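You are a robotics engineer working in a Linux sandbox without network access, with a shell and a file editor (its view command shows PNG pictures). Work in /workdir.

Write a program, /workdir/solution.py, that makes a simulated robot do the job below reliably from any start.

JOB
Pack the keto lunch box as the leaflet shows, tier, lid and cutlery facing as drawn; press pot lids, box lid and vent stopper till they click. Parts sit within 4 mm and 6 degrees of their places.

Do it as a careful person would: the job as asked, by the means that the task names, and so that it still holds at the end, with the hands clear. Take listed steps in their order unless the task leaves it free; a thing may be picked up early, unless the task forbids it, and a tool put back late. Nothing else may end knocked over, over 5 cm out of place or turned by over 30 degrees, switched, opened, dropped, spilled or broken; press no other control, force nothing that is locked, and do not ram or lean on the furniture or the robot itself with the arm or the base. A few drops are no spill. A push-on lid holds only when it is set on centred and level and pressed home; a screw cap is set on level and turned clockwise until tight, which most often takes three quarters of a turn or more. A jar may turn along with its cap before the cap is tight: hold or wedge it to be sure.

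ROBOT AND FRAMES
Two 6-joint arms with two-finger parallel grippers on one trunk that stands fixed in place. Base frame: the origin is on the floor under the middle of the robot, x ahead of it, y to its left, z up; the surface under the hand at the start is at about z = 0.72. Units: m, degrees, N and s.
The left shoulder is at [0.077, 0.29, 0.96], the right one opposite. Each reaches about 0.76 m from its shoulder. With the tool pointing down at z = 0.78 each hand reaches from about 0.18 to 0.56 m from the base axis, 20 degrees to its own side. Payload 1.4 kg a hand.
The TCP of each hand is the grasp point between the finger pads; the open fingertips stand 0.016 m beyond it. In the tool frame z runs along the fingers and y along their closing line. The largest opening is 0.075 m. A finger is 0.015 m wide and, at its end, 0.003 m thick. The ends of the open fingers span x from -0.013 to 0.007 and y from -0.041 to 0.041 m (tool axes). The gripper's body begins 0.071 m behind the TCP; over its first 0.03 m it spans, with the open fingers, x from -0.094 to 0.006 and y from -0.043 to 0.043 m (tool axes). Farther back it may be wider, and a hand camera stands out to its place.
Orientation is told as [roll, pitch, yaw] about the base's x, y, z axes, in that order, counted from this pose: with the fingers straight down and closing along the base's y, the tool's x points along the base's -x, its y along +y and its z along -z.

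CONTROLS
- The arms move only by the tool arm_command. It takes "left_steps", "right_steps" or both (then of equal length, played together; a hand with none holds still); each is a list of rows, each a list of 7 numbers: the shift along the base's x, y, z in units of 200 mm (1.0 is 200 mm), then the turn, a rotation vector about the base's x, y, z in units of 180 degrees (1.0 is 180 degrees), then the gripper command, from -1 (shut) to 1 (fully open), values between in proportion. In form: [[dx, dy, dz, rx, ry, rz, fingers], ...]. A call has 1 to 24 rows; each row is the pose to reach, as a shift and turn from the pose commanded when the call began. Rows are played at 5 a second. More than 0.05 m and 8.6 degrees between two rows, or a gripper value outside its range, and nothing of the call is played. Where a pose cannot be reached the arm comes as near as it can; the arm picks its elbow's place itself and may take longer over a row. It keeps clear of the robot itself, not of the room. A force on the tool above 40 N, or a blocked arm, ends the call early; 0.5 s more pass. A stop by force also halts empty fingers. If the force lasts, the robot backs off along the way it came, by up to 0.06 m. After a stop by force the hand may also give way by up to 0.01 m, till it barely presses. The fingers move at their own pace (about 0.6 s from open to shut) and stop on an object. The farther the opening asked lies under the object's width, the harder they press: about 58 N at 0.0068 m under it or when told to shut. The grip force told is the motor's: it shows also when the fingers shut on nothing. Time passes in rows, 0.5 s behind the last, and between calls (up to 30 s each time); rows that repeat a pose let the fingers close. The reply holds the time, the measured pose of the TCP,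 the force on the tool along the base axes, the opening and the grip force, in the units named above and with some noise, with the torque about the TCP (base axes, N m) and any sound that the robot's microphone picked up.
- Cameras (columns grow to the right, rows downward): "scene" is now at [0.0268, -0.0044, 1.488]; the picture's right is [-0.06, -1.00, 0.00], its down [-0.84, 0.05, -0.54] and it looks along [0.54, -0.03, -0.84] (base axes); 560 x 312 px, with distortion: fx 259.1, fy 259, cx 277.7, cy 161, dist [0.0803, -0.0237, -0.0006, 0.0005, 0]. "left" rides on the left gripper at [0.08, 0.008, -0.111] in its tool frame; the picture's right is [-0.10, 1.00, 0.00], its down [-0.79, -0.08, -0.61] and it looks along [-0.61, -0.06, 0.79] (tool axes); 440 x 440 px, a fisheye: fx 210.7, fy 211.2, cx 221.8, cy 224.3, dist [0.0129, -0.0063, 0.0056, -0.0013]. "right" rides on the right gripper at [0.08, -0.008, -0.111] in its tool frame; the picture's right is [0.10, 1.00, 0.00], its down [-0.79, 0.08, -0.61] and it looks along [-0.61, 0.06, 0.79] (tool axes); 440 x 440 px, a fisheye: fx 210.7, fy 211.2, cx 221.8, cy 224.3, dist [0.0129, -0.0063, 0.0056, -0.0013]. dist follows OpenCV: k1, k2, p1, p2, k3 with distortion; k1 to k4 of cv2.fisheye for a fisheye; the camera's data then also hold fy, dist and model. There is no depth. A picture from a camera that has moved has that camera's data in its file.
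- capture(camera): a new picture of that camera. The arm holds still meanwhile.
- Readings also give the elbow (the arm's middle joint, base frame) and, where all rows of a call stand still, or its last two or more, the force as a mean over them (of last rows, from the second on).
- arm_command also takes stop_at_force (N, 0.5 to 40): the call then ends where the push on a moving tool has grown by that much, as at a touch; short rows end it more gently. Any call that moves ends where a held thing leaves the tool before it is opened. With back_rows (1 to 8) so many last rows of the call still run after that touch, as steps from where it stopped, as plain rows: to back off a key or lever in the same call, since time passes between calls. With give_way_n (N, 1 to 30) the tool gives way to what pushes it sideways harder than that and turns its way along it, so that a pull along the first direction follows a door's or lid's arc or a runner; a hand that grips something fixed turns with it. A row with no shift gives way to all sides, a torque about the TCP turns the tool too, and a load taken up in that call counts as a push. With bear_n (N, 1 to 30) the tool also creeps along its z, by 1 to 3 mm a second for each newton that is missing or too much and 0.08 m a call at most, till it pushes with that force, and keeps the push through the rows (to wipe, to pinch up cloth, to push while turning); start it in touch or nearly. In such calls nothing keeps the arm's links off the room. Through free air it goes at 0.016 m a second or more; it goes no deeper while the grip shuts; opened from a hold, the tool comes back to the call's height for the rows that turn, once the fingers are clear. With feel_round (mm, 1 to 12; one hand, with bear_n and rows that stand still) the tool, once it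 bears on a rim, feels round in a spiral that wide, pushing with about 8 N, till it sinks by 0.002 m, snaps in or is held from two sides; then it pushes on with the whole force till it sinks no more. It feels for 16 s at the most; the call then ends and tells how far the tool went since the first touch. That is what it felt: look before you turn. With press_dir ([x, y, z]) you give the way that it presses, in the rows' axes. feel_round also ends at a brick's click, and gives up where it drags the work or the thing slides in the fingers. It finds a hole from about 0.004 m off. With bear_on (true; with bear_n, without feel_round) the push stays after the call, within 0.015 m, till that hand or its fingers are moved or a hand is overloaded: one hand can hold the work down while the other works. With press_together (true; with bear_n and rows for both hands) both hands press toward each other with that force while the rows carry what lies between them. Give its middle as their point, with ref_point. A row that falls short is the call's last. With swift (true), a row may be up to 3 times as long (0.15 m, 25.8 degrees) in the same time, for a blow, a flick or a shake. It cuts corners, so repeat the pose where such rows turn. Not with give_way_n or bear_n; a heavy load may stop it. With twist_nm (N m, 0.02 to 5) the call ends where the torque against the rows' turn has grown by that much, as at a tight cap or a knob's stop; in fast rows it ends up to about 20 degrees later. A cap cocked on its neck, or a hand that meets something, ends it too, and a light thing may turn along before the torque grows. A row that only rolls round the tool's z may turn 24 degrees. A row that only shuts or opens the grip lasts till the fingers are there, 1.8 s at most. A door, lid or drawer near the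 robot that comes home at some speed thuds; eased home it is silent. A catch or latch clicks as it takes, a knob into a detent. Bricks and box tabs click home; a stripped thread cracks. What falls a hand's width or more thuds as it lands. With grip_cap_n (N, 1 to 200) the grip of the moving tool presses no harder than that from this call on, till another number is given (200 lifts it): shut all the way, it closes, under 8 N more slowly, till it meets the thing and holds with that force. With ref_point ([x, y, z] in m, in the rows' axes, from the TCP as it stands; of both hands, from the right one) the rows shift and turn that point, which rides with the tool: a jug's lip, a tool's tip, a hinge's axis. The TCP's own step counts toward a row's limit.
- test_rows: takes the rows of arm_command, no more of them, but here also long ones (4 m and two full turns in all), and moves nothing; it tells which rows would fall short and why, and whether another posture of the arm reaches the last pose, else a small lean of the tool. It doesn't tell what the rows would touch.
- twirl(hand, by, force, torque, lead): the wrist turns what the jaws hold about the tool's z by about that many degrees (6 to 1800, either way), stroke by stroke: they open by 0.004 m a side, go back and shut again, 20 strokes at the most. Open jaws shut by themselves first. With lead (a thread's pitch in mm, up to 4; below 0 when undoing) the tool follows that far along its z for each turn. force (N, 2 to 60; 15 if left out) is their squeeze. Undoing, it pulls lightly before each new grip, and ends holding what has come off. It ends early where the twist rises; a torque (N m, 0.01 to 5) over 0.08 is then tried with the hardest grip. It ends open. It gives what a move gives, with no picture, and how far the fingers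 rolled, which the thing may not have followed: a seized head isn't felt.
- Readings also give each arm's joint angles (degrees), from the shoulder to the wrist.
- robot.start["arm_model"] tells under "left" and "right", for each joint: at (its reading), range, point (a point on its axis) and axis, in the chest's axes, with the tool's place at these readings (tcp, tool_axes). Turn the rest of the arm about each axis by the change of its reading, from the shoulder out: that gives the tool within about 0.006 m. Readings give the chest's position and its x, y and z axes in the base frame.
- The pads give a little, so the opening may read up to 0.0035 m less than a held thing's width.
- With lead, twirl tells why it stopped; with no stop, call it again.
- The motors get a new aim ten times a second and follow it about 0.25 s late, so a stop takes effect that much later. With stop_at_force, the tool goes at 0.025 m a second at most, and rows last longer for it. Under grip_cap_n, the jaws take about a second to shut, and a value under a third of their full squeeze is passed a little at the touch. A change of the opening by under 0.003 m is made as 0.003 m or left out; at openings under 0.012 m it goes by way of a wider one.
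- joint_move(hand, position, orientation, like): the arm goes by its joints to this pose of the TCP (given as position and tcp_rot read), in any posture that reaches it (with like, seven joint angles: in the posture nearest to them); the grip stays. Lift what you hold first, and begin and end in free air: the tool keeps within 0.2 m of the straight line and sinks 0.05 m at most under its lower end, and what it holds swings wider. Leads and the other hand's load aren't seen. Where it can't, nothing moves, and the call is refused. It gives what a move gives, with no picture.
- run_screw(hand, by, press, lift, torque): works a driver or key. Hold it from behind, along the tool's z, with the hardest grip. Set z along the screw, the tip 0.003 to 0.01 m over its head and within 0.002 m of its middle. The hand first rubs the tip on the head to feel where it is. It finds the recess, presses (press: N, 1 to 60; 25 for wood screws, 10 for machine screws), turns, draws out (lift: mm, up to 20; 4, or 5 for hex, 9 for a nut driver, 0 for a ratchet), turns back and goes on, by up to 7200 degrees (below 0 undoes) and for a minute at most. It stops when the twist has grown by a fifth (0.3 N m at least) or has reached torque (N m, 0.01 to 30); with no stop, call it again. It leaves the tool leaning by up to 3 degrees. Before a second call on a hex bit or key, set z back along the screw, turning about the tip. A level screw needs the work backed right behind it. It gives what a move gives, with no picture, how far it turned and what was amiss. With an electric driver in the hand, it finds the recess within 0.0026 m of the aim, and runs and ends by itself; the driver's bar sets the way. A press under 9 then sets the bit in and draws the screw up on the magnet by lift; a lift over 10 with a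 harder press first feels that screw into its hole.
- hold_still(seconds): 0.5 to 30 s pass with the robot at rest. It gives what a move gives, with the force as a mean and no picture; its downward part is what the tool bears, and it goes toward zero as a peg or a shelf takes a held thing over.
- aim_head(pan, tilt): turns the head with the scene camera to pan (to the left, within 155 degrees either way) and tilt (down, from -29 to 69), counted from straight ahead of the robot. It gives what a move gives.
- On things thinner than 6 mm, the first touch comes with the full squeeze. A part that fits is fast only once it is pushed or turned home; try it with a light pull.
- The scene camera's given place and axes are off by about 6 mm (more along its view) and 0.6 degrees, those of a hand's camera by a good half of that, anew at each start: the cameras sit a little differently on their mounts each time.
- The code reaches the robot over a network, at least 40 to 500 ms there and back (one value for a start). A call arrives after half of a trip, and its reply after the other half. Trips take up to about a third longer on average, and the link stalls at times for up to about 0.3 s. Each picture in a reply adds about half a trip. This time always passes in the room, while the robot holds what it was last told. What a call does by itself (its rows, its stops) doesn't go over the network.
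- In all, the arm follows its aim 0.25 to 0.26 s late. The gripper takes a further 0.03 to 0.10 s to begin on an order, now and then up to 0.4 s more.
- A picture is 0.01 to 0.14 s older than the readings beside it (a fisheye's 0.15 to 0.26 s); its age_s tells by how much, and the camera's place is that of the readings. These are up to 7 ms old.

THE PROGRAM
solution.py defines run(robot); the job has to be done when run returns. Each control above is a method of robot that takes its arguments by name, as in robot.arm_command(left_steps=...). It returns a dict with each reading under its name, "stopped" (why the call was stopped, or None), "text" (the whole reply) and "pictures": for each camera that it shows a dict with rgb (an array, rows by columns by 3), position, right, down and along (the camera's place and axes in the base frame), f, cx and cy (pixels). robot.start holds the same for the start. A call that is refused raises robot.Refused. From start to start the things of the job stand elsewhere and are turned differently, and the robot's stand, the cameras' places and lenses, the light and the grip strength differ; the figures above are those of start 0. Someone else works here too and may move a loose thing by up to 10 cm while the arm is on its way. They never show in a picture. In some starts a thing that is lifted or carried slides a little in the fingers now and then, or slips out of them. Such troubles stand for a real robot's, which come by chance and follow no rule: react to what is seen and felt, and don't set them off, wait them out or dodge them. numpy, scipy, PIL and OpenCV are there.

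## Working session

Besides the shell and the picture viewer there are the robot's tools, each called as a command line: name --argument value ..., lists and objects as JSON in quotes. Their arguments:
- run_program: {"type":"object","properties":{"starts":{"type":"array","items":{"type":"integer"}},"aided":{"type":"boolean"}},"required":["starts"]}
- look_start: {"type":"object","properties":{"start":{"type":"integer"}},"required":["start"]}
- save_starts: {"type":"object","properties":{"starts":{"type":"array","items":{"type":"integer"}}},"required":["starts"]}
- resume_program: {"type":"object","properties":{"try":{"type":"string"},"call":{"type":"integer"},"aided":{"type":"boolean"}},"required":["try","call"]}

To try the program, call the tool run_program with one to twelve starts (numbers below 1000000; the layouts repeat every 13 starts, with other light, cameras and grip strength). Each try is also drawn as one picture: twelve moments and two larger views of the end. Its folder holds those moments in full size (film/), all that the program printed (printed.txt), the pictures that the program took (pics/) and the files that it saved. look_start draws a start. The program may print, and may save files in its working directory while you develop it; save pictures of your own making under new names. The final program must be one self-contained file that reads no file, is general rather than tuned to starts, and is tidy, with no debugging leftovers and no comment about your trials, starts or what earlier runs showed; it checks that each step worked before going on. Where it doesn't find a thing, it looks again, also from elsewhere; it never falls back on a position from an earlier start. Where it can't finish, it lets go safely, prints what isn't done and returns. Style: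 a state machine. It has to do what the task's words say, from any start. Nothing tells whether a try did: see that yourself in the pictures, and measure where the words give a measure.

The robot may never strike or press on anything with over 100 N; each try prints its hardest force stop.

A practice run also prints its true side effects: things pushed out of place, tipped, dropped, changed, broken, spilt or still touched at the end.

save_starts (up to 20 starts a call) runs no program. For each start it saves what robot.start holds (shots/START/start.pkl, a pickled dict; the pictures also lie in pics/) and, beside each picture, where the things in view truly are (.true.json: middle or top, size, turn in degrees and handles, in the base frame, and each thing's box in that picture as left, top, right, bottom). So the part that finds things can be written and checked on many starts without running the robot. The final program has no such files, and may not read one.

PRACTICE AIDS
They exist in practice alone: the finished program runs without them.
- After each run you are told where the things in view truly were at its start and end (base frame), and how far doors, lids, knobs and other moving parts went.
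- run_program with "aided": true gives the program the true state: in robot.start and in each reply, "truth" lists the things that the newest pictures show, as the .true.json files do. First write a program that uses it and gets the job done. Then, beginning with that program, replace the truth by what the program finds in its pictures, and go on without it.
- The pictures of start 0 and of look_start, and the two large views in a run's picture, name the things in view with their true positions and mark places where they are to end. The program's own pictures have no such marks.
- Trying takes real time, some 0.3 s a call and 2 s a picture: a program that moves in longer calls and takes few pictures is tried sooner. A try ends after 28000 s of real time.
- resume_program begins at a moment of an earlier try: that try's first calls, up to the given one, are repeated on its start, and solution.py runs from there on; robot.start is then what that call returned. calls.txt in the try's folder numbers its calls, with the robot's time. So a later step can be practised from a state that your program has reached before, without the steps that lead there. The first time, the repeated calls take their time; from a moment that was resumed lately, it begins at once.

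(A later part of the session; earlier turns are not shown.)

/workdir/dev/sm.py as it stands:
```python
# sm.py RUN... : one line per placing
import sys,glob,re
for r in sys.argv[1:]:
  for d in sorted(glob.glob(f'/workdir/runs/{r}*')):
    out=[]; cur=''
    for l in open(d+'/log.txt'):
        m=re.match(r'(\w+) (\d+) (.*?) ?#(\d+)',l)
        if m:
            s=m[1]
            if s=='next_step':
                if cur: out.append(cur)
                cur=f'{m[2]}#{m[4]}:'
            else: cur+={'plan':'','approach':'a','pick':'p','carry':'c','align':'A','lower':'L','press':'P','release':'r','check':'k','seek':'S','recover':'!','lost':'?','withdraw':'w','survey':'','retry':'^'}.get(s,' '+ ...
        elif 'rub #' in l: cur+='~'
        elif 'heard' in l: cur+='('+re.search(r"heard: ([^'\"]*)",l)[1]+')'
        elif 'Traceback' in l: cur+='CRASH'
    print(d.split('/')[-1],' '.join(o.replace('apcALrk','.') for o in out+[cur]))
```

run_program --starts '[38,39,40,41,42,43,44,45,46,47,48,49]' --aided true

```text
start 38: the program ran to its end; ended at 2216 s after 725 calls; force stops 0; side effects: none; picture: runs/024_start38/film.png
truly, at the start (base frame, m): upper tier middle [0.55, 0.204, 0.752], turned -1.0 degrees; dip pot middle [0.566, -0.401, 0.748], turned -91.0 degrees; hard boiled egg middle [0.569, -0.249, 0.758], turned -91.0 degrees; hard boiled egg middle [0.567, -0.325, 0.758], turned -91.0 degrees; dip pot middle [0.564, -0.477, 0.748], turned -91.0 degrees; waxed cheese round middle [0.646, -0.251, 0.737], turned -91.0 degrees; waxed cheese round middle [0.644, -0.327, 0.737], turned -91.0 degrees; almond cup middle [0.478, -0.565, 0.742], turned -91.0 degrees; lunch fork middle [0.388, 0.028, 0.739], turned -90.0 degrees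; lunch spoon middle [0.388, -0.128, 0.739], turned -90.0 degrees; divider middle [0.446, 0.002, 0.758], turned -90.0 degrees; divider middle [0.486, 0.002, 0.758], turned -90.0 degrees; ice pack middle [0.48, -0.447, 0.737], turned -1.0 degrees; egg cradle middle [0.482, -0.285, 0.752], turned -1.0 degrees; olive cup middle [0.558, -0.567, 0.742], turned -91.0 degrees; blueberry cup middle [0.638, -0.568, 0.742], turned -91.0 degrees
truly, at the end (base frame, m): upper tier middle [0.336, -0.375, 0.81], turned -91.0 degrees; lunch fork middle [0.289, -0.375, 0.848], turned -91.0 degrees; lunch spoon middle [0.382, -0.375, 0.848], turned -91.0 degrees; lunch box lid middle [0.336, -0.375, 0.843], turned -91.0 degrees; vent stopper middle [0.335, -0.471, 0.847], turned -140.0 degrees; lunch box middle [0.337, -0.375, 0.756], turned -91.0 degrees; snack board middle [0.561, -0.407, 0.73], turned -91.0 degrees; lid board middle [0.552, 0.298, 0.724], turned -91.0 degrees
done 21 real 3498

start 39: the program ran to its end; ended at 2242 s after 729 calls; force stops 0; side effects: none; picture: runs/024_start39/film.png
truly, at the start (base frame, m): upper tier middle [0.549, 0.213, 0.752], turned -5.0 degrees; dip pot middle [0.56, -0.394, 0.748], turned -90.0 degrees; hard boiled egg middle [0.56, -0.242, 0.758], turned -90.0 degrees; hard boiled egg middle [0.56, -0.318, 0.758], turned -90.0 degrees; dip pot middle [0.56, -0.47, 0.748], turned -90.0 degrees; waxed cheese round middle [0.637, -0.242, 0.737], turned -90.0 degrees; waxed cheese round middle [0.637, -0.318, 0.737], turned -90.0 degrees; almond cup middle [0.475, -0.56, 0.742], turned -90.0 degrees; lunch fork middle [0.388, 0.028, 0.739], turned -90.0 degrees; lunch spoon middle [0.388, -0.128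, 0.739], turned -90.0 degrees; divider middle [0.446, 0.002, 0.758], turned -90.0 degrees; divider middle [0.486, 0.002, 0.758], turned -90.0 degrees; ice pack middle [0.475, -0.442, 0.737], turned 0.0 degrees; egg cradle middle [0.474, -0.28, 0.752], turned 0.0 degrees; olive cup middle [0.555, -0.56, 0.742], turned -90.0 degrees; blueberry cup middle [0.635, -0.56, 0.742], turned -90.0 degrees
truly, at the end (base frame, m): upper tier middle [0.328, -0.376, 0.81], turned -90.0 degrees; lunch fork middle [0.281, -0.375, 0.848], turned -91.0 degrees; lunch spoon middle [0.373, -0.376, 0.848], turned -91.0 degrees; lunch box lid middle [0.328, -0.376, 0.843], turned -91.0 degrees; vent stopper middle [0.327, -0.472, 0.847], turned -140.0 degrees; lunch box middle [0.329, -0.376, 0.756], turned -90.0 degrees; snack board middle [0.555, -0.4, 0.73], turned -90.0 degrees; lid board middle [0.556, 0.306, 0.724], turned -95.0 degrees
done 21 real 3598

start 40: the program ran to its end; ended at 2677 s after 787 calls; force stops 0; side effects: none; picture: runs/024_start40/film.png
truly, at the start (base frame, m): upper tier middle [0.566, 0.215, 0.752], turned -9.0 degrees; dip pot middle [0.56, -0.394, 0.748], turned -90.0 degrees; hard boiled egg middle [0.56, -0.242, 0.758], turned -90.0 degrees; hard boiled egg middle [0.56, -0.318, 0.758], turned -90.0 degrees; dip pot middle [0.56, -0.47, 0.748], turned -90.0 degrees; waxed cheese round middle [0.637, -0.242, 0.737], turned -90.0 degrees; waxed cheese round middle [0.637, -0.318, 0.737], turned -90.0 degrees; almond cup middle [0.475, -0.56, 0.742], turned -90.0 degrees; lunch fork middle [0.388, 0.028, 0.739], turned -90.0 degrees; lunch spoon middle [0.388, -0.128, 0.739], turned -90.0 degrees; divider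 middle [0.446, 0.002, 0.758], turned -90.0 degrees; divider middle [0.486, 0.002, 0.758], turned -90.0 degrees; ice pack middle [0.475, -0.442, 0.737], turned 0.0 degrees; egg cradle middle [0.474, -0.28, 0.752], turned 0.0 degrees; olive cup middle [0.555, -0.56, 0.742], turned -90.0 degrees; blueberry cup middle [0.635, -0.56, 0.742], turned -90.0 degrees
truly, at the end (base frame, m): upper tier middle [0.332, -0.379, 0.81], turned -90.0 degrees; lunch fork middle [0.285, -0.38, 0.848], turned -91.0 degrees; lunch spoon middle [0.377, -0.379, 0.848], turned -91.0 degrees; lunch box lid middle [0.332, -0.379, 0.843], turned -91.0 degrees; vent stopper middle [0.331, -0.475, 0.847], turned -139.0 degrees; lunch box middle [0.333, -0.38, 0.756], turned -90.0 degrees; snack board middle [0.555, -0.4, 0.73], turned -90.0 degrees; lid board middle [0.58, 0.308, 0.724], turned -99.0 degrees
done 21 real 4382

start 41: the program ran to its end; ended at 2167 s after 710 calls; force stops 0; side effects: none; picture: runs/024_start41/film.png
truly, at the start (base frame, m): upper tier middle [0.575, 0.214, 0.752], turned 6.0 degrees; dip pot middle [0.56, -0.394, 0.748], turned -90.0 degrees; hard boiled egg middle [0.56, -0.242, 0.758], turned -90.0 degrees; hard boiled egg middle [0.56, -0.318, 0.758], turned -90.0 degrees; dip pot middle [0.56, -0.47, 0.748], turned -90.0 degrees; waxed cheese round middle [0.637, -0.242, 0.737], turned -90.0 degrees; waxed cheese round middle [0.637, -0.318, 0.737], turned -90.0 degrees; almond cup middle [0.475, -0.56, 0.742], turned -90.0 degrees; lunch fork middle [0.388, 0.028, 0.739], turned -90.0 degrees; lunch spoon middle [0.388, -0.128, 0.739], turned -90.0 degrees; divider middle [0.446, 0.003, 0.758], turned -90.0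 degrees; divider middle [0.486, 0.003, 0.758], turned -90.0 degrees; ice pack middle [0.475, -0.442, 0.737], turned 0.0 degrees; egg cradle middle [0.474, -0.28, 0.752], turned 0.0 degrees; olive cup middle [0.555, -0.56, 0.742], turned -90.0 degrees; blueberry cup middle [0.635, -0.56, 0.742], turned -90.0 degrees
truly, at the end (base frame, m): upper tier middle [0.337, -0.371, 0.81], turned -90.0 degrees; lunch fork middle [0.29, -0.371, 0.848], turned -90.0 degrees; lunch spoon middle [0.382, -0.371, 0.848], turned -90.0 degrees; lunch box lid middle [0.337, -0.371, 0.843], turned -90.0 degrees; vent stopper middle [0.336, -0.467, 0.847], turned -138.0 degrees; lunch box middle [0.338, -0.371, 0.756], turned -90.0 degrees; snack board middle [0.555, -0.4, 0.73], turned -90.0 degrees; lid board middle [0.566, 0.308, 0.724], turned -84.0 degrees
done 21 real 3513

start 42: the program ran to its end; ended at 2080 s after 696 calls; force stops 0; side effects: none; picture: runs/024_start42/film.png
truly, at the start (base frame, m): upper tier middle [0.549, 0.196, 0.752], turned -1.0 degrees; dip pot middle [0.56, -0.394, 0.748], turned -90.0 degrees; hard boiled egg middle [0.56, -0.242, 0.758], turned -90.0 degrees; hard boiled egg middle [0.56, -0.318, 0.758], turned -90.0 degrees; dip pot middle [0.56, -0.47, 0.748], turned -90.0 degrees; waxed cheese round middle [0.637, -0.242, 0.737], turned -90.0 degrees; waxed cheese round middle [0.637, -0.318, 0.737], turned -90.0 degrees; almond cup middle [0.475, -0.56, 0.742], turned -90.0 degrees; lunch fork middle [0.388, 0.028, 0.739], turned -90.0 degrees; lunch spoon middle [0.388, -0.128, 0.739], turned -90.0 degrees; divider middle [0.446, 0.002, 0.758], turned -90.0 degrees; divider middle [0.486, 0.002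, 0.758], turned -90.0 degrees; ice pack middle [0.475, -0.442, 0.737], turned 0.0 degrees; egg cradle middle [0.474, -0.28, 0.752], turned 0.0 degrees; olive cup middle [0.555, -0.56, 0.742], turned -90.0 degrees; blueberry cup middle [0.635, -0.56, 0.742], turned -90.0 degrees
truly, at the end (base frame, m): upper tier middle [0.338, -0.37, 0.81], turned -90.0 degrees; lunch fork middle [0.291, -0.37, 0.848], turned -90.0 degrees; lunch spoon middle [0.383, -0.369, 0.848], turned -90.0 degrees; lunch box lid middle [0.338, -0.37, 0.843], turned -90.0 degrees; vent stopper middle [0.337, -0.466, 0.847], turned -139.0 degrees; lunch box middle [0.338, -0.37, 0.756], turned -90.0 degrees; snack board middle [0.555, -0.4, 0.73], turned -90.0 degrees; lid board middle [0.55, 0.29, 0.724], turned -91.0 degrees
done 21 real 3506

start 43: the program ran to its end; ended at 2586 s after 748 calls; force stops 0; side effects: none; picture: runs/024_start43/film.png
truly, at the start (base frame, m): upper tier middle [0.543, 0.211, 0.752], turned -5.0 degrees; dip pot middle [0.551, -0.397, 0.748], turned -90.0 degrees; hard boiled egg middle [0.551, -0.245, 0.758], turned -90.0 degrees; hard boiled egg middle [0.551, -0.321, 0.758], turned -90.0 degrees; dip pot middle [0.551, -0.473, 0.748], turned -90.0 degrees; waxed cheese round middle [0.628, -0.245, 0.737], turned -90.0 degrees; waxed cheese round middle [0.628, -0.321, 0.737], turned -90.0 degrees; almond cup middle [0.465, -0.563, 0.742], turned -90.0 degrees; lunch fork middle [0.388, 0.028, 0.739], turned -90.0 degrees; lunch spoon middle [0.388, -0.128, 0.739], turned -90.0 degrees; divider middle [0.446, 0.002, 0.758], turned -90.0 degrees; divider middle [0.486, 0.002, 0.758], turned -90.0 degrees; ice pack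 middle [0.466, -0.445, 0.737], turned 0.0 degrees; egg cradle middle [0.465, -0.283, 0.752], turned 0.0 degrees; olive cup middle [0.545, -0.563, 0.742], turned -90.0 degrees; blueberry cup middle [0.625, -0.563, 0.742], turned -90.0 degrees
truly, at the end (base frame, m): upper tier middle [0.331, -0.375, 0.81], turned -90.0 degrees; lunch fork middle [0.284, -0.375, 0.848], turned -90.0 degrees; lunch spoon middle [0.376, -0.375, 0.848], turned -90.0 degrees; lunch box lid middle [0.331, -0.375, 0.843], turned -90.0 degrees; vent stopper middle [0.331, -0.471, 0.847], turned -150.0 degrees; lunch box middle [0.332, -0.375, 0.756], turned -90.0 degrees; snack board middle [0.546, -0.403, 0.73], turned -90.0 degrees; lid board middle [0.551, 0.305, 0.724], turned -95.0 degrees
done 21 real 3980

start 44: the program ran to its end; ended at 2937 s after 954 calls; force stops 0; side effects: none; picture: runs/024_start44/film.png
truly, at the start (base frame, m): upper tier middle [0.579, 0.209, 0.752], turned 4.0 degrees; dip pot middle [0.56, -0.394, 0.748], turned -90.0 degrees; hard boiled egg middle [0.56, -0.242, 0.758], turned -90.0 degrees; hard boiled egg middle [0.56, -0.318, 0.758], turned -90.0 degrees; dip pot middle [0.56, -0.47, 0.748], turned -90.0 degrees; waxed cheese round middle [0.637, -0.242, 0.737], turned -90.0 degrees; waxed cheese round middle [0.637, -0.318, 0.737], turned -90.0 degrees; almond cup middle [0.475, -0.56, 0.742], turned -90.0 degrees; lunch fork middle [0.388, 0.028, 0.739], turned -90.0 degrees; lunch spoon middle [0.388, -0.128, 0.739], turned -90.0 degrees; divider middle [0.446, 0.002, 0.758], turned -90.0 degrees; divider middle [0.486, 0.002, 0.758], turned -90.0 degrees; ice pack middle [0.475, -0.442, 0.737], turned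 0.0 degrees; egg cradle middle [0.474, -0.28, 0.752], turned 0.0 degrees; olive cup middle [0.555, -0.56, 0.742], turned -90.0 degrees; blueberry cup middle [0.635, -0.56, 0.742], turned -90.0 degrees
truly, at the end (base frame, m): upper tier middle [0.337, -0.374, 0.813], turned -90.0 degrees; lunch fork middle [0.289, -0.373, 0.849], turned -90.0 degrees; lunch spoon middle [0.381, -0.375, 0.853], turned -90.0 degrees; lunch box lid middle [0.336, -0.374, 0.846], turned -90.0 degrees; vent stopper middle [0.335, -0.47, 0.85], turned -139.0 degrees; lunch box middle [0.339, -0.375, 0.756], turned -90.0 degrees; snack board middle [0.555, -0.4, 0.73], turned -90.0 degrees; lid board middle [0.572, 0.303, 0.724], turned -86.0 degrees
SKIPPED 11
may not be home: tier
done 21 real 5047

start 45: the program ran to its end; ended at 206 s after 60 calls; force stops 0; side effects: none; picture: runs/024_start45/film.png
truly, at the start (base frame, m): upper tier middle [0.52, 0.214, 0.752], turned -7.0 degrees; dip pot middle [0.553, -0.399, 0.748], turned -91.0 degrees; hard boiled egg middle [0.556, -0.247, 0.758], turned -91.0 degrees; hard boiled egg middle [0.554, -0.323, 0.758], turned -91.0 degrees; dip pot middle [0.551, -0.475, 0.748], turned -91.0 degrees; waxed cheese round middle [0.633, -0.249, 0.737], turned -91.0 degrees; waxed cheese round middle [0.631, -0.325, 0.737], turned -91.0 degrees; almond cup middle [0.464, -0.563, 0.742], turned -91.0 degrees; lunch fork middle [0.388, 0.028, 0.739], turned -90.0 degrees; lunch spoon middle [0.388, -0.128, 0.739], turned -90.0 degrees; divider middle [0.446, 0.003, 0.758], turned -90.0 degrees; divider middle [0.486, 0.003, 0.758], turned -90.0 degrees; ice pack middle [0.466, -0.445, 0.737], turned -1.0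 degrees; egg cradle middle [0.469, -0.283, 0.752], turned -1.0 degrees; olive cup middle [0.544, -0.565, 0.742], turned -91.0 degrees; blueberry cup middle [0.623, -0.567, 0.742], turned -91.0 degrees
truly, at the end (base frame, m): upper tier middle [0.52, 0.214, 0.752], turned -7.0 degrees; dip pot middle [0.556, -0.398, 0.748], turned -96.0 degrees; hard boiled egg middle [0.557, -0.249, 0.757], turned -91.0 degrees; hard boiled egg middle [0.555, -0.323, 0.758], turned -91.0 degrees; dip pot middle [0.551, -0.475, 0.748], turned -91.0 degrees; waxed cheese round middle [0.633, -0.249, 0.737], turned -91.0 degrees; almond cup middle [0.464, -0.563, 0.742], turned -91.0 degrees; lunch fork middle [0.388, 0.028, 0.739], turned -90.0 degrees; lunch spoon middle [0.399, -0.103, 0.736], turned -61.0 degrees; divider middle [0.447, 0.003, 0.758], turned -90.0 degrees; divider middle [0.485, 0.002, 0.758], turned -90.0 degrees; ice pack middle [0.466, -0.445, 0.737], turned -1.0 degrees; egg cradle middle [0.47, -0.285, 0.752], turned -1.0 degrees; olive cup middle [0.544, -0.565, 0.742], turned -91.0 degrees; blueberry cup middle [0.624, -0.567, 0.742], turned -91.0 degrees; lunch box lid middle [0.543, 0.401, 0.743], turned -7.0 degrees
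not done: box, cradle, ice pack, pot, pot, egg, egg, cheese, cheese, pot lid, pot lid, divider, divider, tier, almond cup, olive cup, blueberry cup, lid, stopper, spoon, fork
done 0 real 417

start 46: the program ran to its end; ended at 2529 s after 759 calls; force stops 0; side effects: none; picture: runs/024_start46/film.png
truly, at the start (base frame, m): upper tier middle [0.579, 0.208, 0.752], turned -2.0 degrees; dip pot middle [0.56, -0.394, 0.748], turned -90.0 degrees; hard boiled egg middle [0.56, -0.242, 0.758], turned -90.0 degrees; hard boiled egg middle [0.56, -0.318, 0.758], turned -90.0 degrees; dip pot middle [0.56, -0.47, 0.748], turned -90.0 degrees; waxed cheese round middle [0.637, -0.242, 0.737], turned -90.0 degrees; waxed cheese round middle [0.637, -0.318, 0.737], turned -90.0 degrees; almond cup middle [0.475, -0.56, 0.742], turned -90.0 degrees; lunch fork middle [0.388, 0.028, 0.739], turned -90.0 degrees; lunch spoon middle [0.388, -0.128, 0.739], turned -90.0 degrees; divider middle [0.446, 0.002, 0.758], turned -90.0 degrees; divider middle [0.486, 0.002, 0.758], turned -90.0 degrees; ice pack middle [0.475, -0.442, 0.737], turned 0.0 degrees; egg cradle middle [0.474, -0.28, 0.752], turned 0.0 degrees; olive cup middle [0.555, -0.56, 0.742], turned -90.0 degrees; blueberry cup middle [0.635, -0.56, 0.742], turned -90.0 degrees
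truly, at the end (base frame, m): upper tier middle [0.325, -0.382, 0.81], turned -91.0 degrees; lunch fork middle [0.278, -0.38, 0.848], turned -91.0 degrees; lunch spoon middle [0.37, -0.383, 0.848], turned -91.0 degrees; lunch box lid middle [0.325, -0.382, 0.843], turned -91.0 degrees; vent stopper middle [0.324, -0.478, 0.847], turned -139.0 degrees; lunch box middle [0.326, -0.382, 0.756], turned -91.0 degrees; snack board middle [0.555, -0.4, 0.73], turned -90.0 degrees
done 21 real 3910

start 47: the program ran to its end; ended at 2315 s after 710 calls; force stops 0; side effects: none; picture: runs/024_start47/film.png
truly, at the start (base frame, m): upper tier middle [0.54, 0.201, 0.752], turned -1.0 degrees; dip pot middle [0.527, -0.401, 0.748], turned -86.0 degrees; hard boiled egg middle [0.518, -0.249, 0.758], turned -86.0 degrees; hard boiled egg middle [0.522, -0.325, 0.758], turned -86.0 degrees; dip pot middle [0.532, -0.477, 0.748], turned -86.0 degrees; waxed cheese round middle [0.595, -0.245, 0.737], turned -86.0 degrees; waxed cheese round middle [0.599, -0.32, 0.737], turned -86.0 degrees; almond cup middle [0.452, -0.572, 0.742], turned -86.0 degrees; lunch fork middle [0.388, 0.028, 0.739], turned -90.0 degrees; lunch spoon middle [0.388, -0.128, 0.739], turned -90.0 degrees; divider middle [0.446, 0.003, 0.758], turned -90.0 degrees; divider middle [0.486, 0.003, 0.758], turned -90.0 degrees; ice pack middle [0.445, -0.454, 0.737], turned 4.0 degrees; egg cradle middle [0.434, -0.293, 0.752], turned 4.0 degrees; olive cup middle [0.532, -0.567, 0.742], turned -86.0 degrees; blueberry cup middle [0.612, -0.562, 0.742], turned -86.0 degrees
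truly, at the end (base frame, m): upper tier middle [0.294, -0.375, 0.81], turned -90.0 degrees; lunch fork middle [0.247, -0.375, 0.848], turned -90.0 degrees; lunch spoon middle [0.339, -0.375, 0.848], turned -90.0 degrees; divider middle [0.486, 0.003, 0.758], turned -90.0 degrees; lunch box lid middle [0.294, -0.375, 0.843], turned -90.0 degrees; vent stopper middle [0.294, -0.471, 0.847], turned -149.0 degrees; lunch box middle [0.294, -0.375, 0.756], turned -90.0 degrees; snack board middle [0.522, -0.407, 0.73], turned -86.0 degrees; lid board middle [0.542, 0.295, 0.724], turned -91.0 degrees
SKIPPED 12
done 21 real 3742

start 48: the program ran to its end; ended at 2705 s after 808 calls; force stops 0; side effects: none; picture: runs/024_start48/film.png
truly, at the start (base frame, m): upper tier middle [0.56, 0.199, 0.752], turned 1.0 degrees; dip pot middle [0.543, -0.402, 0.748], turned -90.0 degrees; hard boiled egg middle [0.544, -0.25, 0.758], turned -90.0 degrees; hard boiled egg middle [0.543, -0.326, 0.758], turned -90.0 degrees; dip pot middle [0.543, -0.478, 0.748], turned -90.0 degrees; waxed cheese round middle [0.621, -0.251, 0.737], turned -90.0 degrees; waxed cheese round middle [0.62, -0.327, 0.737], turned -90.0 degrees; almond cup middle [0.458, -0.568, 0.742], turned -90.0 degrees; lunch fork middle [0.388, 0.028, 0.739], turned -90.0 degrees; lunch spoon middle [0.388, -0.128, 0.739], turned -90.0 degrees; divider middle [0.446, 0.002, 0.758], turned -90.0 degrees; divider middle [0.486, 0.002, 0.758], turned -90.0 degrees; ice pack middle [0.458, -0.45, 0.737], turned 0.0 degrees; egg cradle middle [0.457, -0.288, 0.752], turned 0.0 degrees; olive cup middle [0.538, -0.568, 0.742], turned -90.0 degrees; blueberry cup middle [0.618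, -0.569, 0.742], turned -90.0 degrees
truly, at the end (base frame, m): upper tier middle [0.322, -0.376, 0.81], turned -90.0 degrees; lunch fork middle [0.275, -0.375, 0.848], turned -90.0 degrees; lunch spoon middle [0.367, -0.374, 0.848], turned -90.0 degrees; ice pack middle [0.488, -0.407, 0.737], turned 1.0 degrees; lunch box lid middle [0.322, -0.376, 0.843], turned -90.0 degrees; vent stopper middle [0.322, -0.472, 0.847], turned -149.0 degrees; lunch box middle [0.323, -0.377, 0.756], turned -90.0 degrees; snack board middle [0.538, -0.408, 0.73], turned -90.0 degrees; lid board middle [0.559, 0.293, 0.724], turned -89.0 degrees
SKIPPED 2
SKIPPED 7
may not be home: cheese
done 21 real 4399

start 49: the program ran to its end; ended at 2390 s after 750 calls; force stops 0; side effects: none; picture: runs/024_start49/film.png
truly, at the start (base frame, m): upper tier middle [0.539, 0.214, 0.752], turned 5.0 degrees; dip pot middle [0.56, -0.394, 0.748], turned -90.0 degrees; hard boiled egg middle [0.56, -0.242, 0.758], turned -90.0 degrees; hard boiled egg middle [0.56, -0.318, 0.758], turned -90.0 degrees; dip pot middle [0.56, -0.47, 0.748], turned -90.0 degrees; waxed cheese round middle [0.637, -0.242, 0.737], turned -90.0 degrees; waxed cheese round middle [0.637, -0.318, 0.737], turned -90.0 degrees; almond cup middle [0.475, -0.56, 0.742], turned -90.0 degrees; lunch fork middle [0.388, 0.028, 0.739], turned -90.0 degrees; lunch spoon middle [0.388, -0.128, 0.739], turned -90.0 degrees; divider middle [0.446, 0.002, 0.758], turned -90.0 degrees; divider middle [0.486, 0.002, 0.758], turned -90.0 degrees; ice pack middle [0.475, -0.442, 0.737], turned 0.0 degrees; egg cradle middle [0.474, -0.28, 0.752], turned 0.0 degrees; olive cup middle [0.555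, -0.56, 0.742], turned -90.0 degrees; blueberry cup middle [0.635, -0.56, 0.742], turned -90.0 degrees
truly, at the end (base frame, m): upper tier middle [0.337, -0.377, 0.81], turned -90.0 degrees; lunch fork middle [0.29, -0.376, 0.848], turned -90.0 degrees; lunch spoon middle [0.382, -0.378, 0.848], turned -90.0 degrees; lunch box lid middle [0.337, -0.377, 0.843], turned -90.0 degrees; vent stopper middle [0.336, -0.473, 0.847], turned -150.0 degrees; lunch box middle [0.337, -0.378, 0.756], turned -90.0 degrees; snack board middle [0.555, -0.4, 0.73], turned -90.0 degrees; lid board middle [0.531, 0.308, 0.724], turned -85.0 degrees
done 21 real 3783
```

```bash
cd /workdir; ls; wc -l src/*
```

```text
dev
pics
runs
shots
solution.py
src
start0
v
   97 src/10_geom.py
  195 src/20_shape.py
   77 src/30_parts.py
  149 src/40_picture.py
  213 src/50_belief.py
  277 src/60_arm.py
   59 src/65_steps.py
  167 src/70_eyes.py
  452 src/80_job.py
 1686 total
```

```bash
cd /workdir/dev; timeout 200 python3 sm.py 024 2>&1 | tail -150
```

```text
024_start38 0#15:. 1#39:. 2#63:. 3#91:. 4#118:. 5#150:. 6#178:. 7#204:. 8#231:. 9#263:. 9#285:apcALP(snap)rk 10#318:. 10#341:apcALP(snap)rk 11#372:. 12#401:. 13#433:. 13#456:. 14#484:. 15#511:. 16#537:. 17#567:. 17#592:apcALP(snap)rk 18#635:apcALP(snap)rk 19#662:. 20#691:. 21#724: finish park
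024_start39 0#15:. 1#38:. 2#62:. 3#90:. 4#117:. 5#142:. 6#168:. 7#196:. 8#227:. 9#261:. 9#284:apcALP(snap)rk 10#318:ap 10#322:a 10#324:. 10#346:apcALP(snap)rk 11#378:. 12#412:. 13#442:. 13#468:. 14#495:. 15#524:. 16#553:. 17#585:. 17#609:apcALP(snap)rk 18#643:apcALP(snap)rk 19#670:. 20#699:. 21#728: finish park
024_start40 0#15:. 1#38:. 2#68:. 3#96:apc!?w 3#112:S 3#114:. 4#148:. 5#175:. 6#205:. 7#236:. 8#265:. 9#294:. 9#318:apcAL~P(snap)rk 10#358:ap 10#363:a 10#365:. 10#388:apcALP(snap)rk 11#423:. 12#454:. 13#485:. 13#509:. 14#537:S 14#539:. 15#568:. 16#600:apcAL~rk 17#632:. 17#656:apcALP(snap)rk 18#693:apcALP(snap)rk 19#723:. 20#753:. 21#786: finish park
024_start41 0#15:. 1#38:. 2#63:. 3#89:ap 3#93:a 3#95:. 4#122:. 5#152:. 6#177:. 7#204:. 8#232:. 9#261:. 9#283:apcALP(snap)rk 10#312:. 10#335:apcALP(snap)rk 11#364:. 12#394:. 13#425:. 13#448:. 14#477:. 15#503:. 16#531:. 17#559:. 17#584:apcALP(snap)rk 18#618:apcALP(snap)rk 19#647:. 20#677:. 21#709: finish park
024_start42 0#15:. 1#38:. 2#62:. 3#87:. 4#113:. 5#140:. 6#167:. 7#194:. 8#220:. 9#251:. 9#274:apcALP(snap)rk 10#307:. 10#330:apcALP(snap)rk 11#364:. 12#394:. 13#425:. 13#448:. 14#474:. 15#500:. 16#526:. 17#553:. 17#576:apcALP(snap)rk 18#610:apcALP(snap)rk 19#640:. 20#667:. 21#695: finish park
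024_start43 0#15:. 1#40:a 1#42:. 2#69:. 3#96:. 4#123:. 5#151:. 6#178:. 7#204:. 8#232:. 9#267:. 9#291:apcALP(snap)rk 10#322:. 10#346:apcALP(snap)rk 11#379:. 12#410:. 13#444:. 13#467:. 14#497:. 15#525:. 16#556:. 17#591:. 17#616:apcALP(snap)rk 18#655:apcALP(snap)rk 19#687:. 20#718:. 21#747: finish park
024_start44 0#15:. 1#38:. 2#64:. 3#97:. 4#123:. 5#152:. 6#179:. 7#205:. 8#236:. 9#262:. 9#284:apcAL~P(snap)rk 10#322:. 10#345:apcALP(snap)rk 11#378:apcAL~^AL~^AL~^AL~rk 11#441:a 11#443:a 11#445:S 11#464:S 11#484: give_up 12#484:. 13#517:. 13#541:apcAL~^AL~^AL~^AL~rk 13#611:ap^AL~^AL~^AL~^AL~rk 13#663:ap^AL~^AL~^AL~^AL~rk 13#714: give_up 14#714:. 15#741:. 16#768:. 17#799:. 17#823:apcALP(snap)rk 18#859:apcALP(snap)rk 19#892:. 20#920:. 21#953: finish park
024_start45 0#15:apc!?w 0#33:S 0#35:a 0#37:ap 0#41:a 0#43:S 0#51:a 0#53:S 0#55:ap 0#59: give_up finish park
024_start46 0#15:. 1#39:. 2#68:. 3#102:. 4#132:. 5#162:. 6#190:. 7#219:. 8#248:. 9#283:. 9#306:apcAL~P(snap)rk 10#341:. 10#365:apcALP(snap)rk 11#396:. 12#428:. 13#462:. 13#485:. 14#514:. 15#542:. 16#572:. 17#610:. 17#634:apcALP(snap)rk 18#671:apcALP(snap)rk 19#701:. 20#730:. 21#758: finish park
024_start47 0#15:. 1#40:. 2#66:. 3#91:. 4#117:apc!?w 4#135:S 4#138:. 5#166:. 6#195:. 7#221:. 8#247:. 9#275:. 9#297:apcALP(snap)rk 10#328:. 10#351:apcAL~P(snap)rk 11#387:. 12#418: 12#418:S 12#421: 12#421:S 12#423: 12#423:S 12#425: 12#425:S 12#427: 12#427: give_up 13#427:. 13#451:. 14#478:. 15#505:. 16#532:. 17#564:. 17#587:apcALP(snap)rk 18#622:apcALP(snap)rk 19#650:. 20#681:. 21#709: finish park
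024_start48 0#15:. 1#38:. 2#68:ap 2#72:a 2#74: 2#74:S 2#76: 2#76:S 2#78: 2#78:S 2#80: 2#80: give_up 3#80:. 4#108:. 5#135:. 6#161:. 7#189:. 8#221:. 7#250:ap 7#256:ap 7#260:a 7#262:S 7#264:. 7#296:ap 7#300:ap 7#304:a 7#306: give_up 8#306:apw 8#318:ap 8#322:ap 8#326:ap 8#330:ap 8#334:ap 8#338:ap 8#342:ap 8#346: give_up 9#346:. 9#369:apcALP(snap)rk 10#398:. 10#423:apcALP(snap)rk 11#455:. 12#485:. 13#520:. 13#545:. 14#574:. 15#601:. 16#627:. 17#653:. 17#678:apcAL~P(snap)rk 18#718:apcALP(snap)rk 19#749:. 20#777:. 21#807: finish park
024_start49 0#15:. 1#38:. 2#62:. 3#87:. 4#115:. 5#147:. 6#175:. 7#201:. 8#237:. 9#271:ap 9#275:a 9#277:. 9#300:apcALP(snap)rk 10#332:. 10#357:apcALP(snap)rk 11#390:. 12#423:. 13#457:. 13#481:. 14#511:. 15#540:. 16#572:. 17#599:. 17#623:apcALP(snap)rk 18#659:apcALP(snap)rk 19#689:. 20#721:. 21#749: finish park
```

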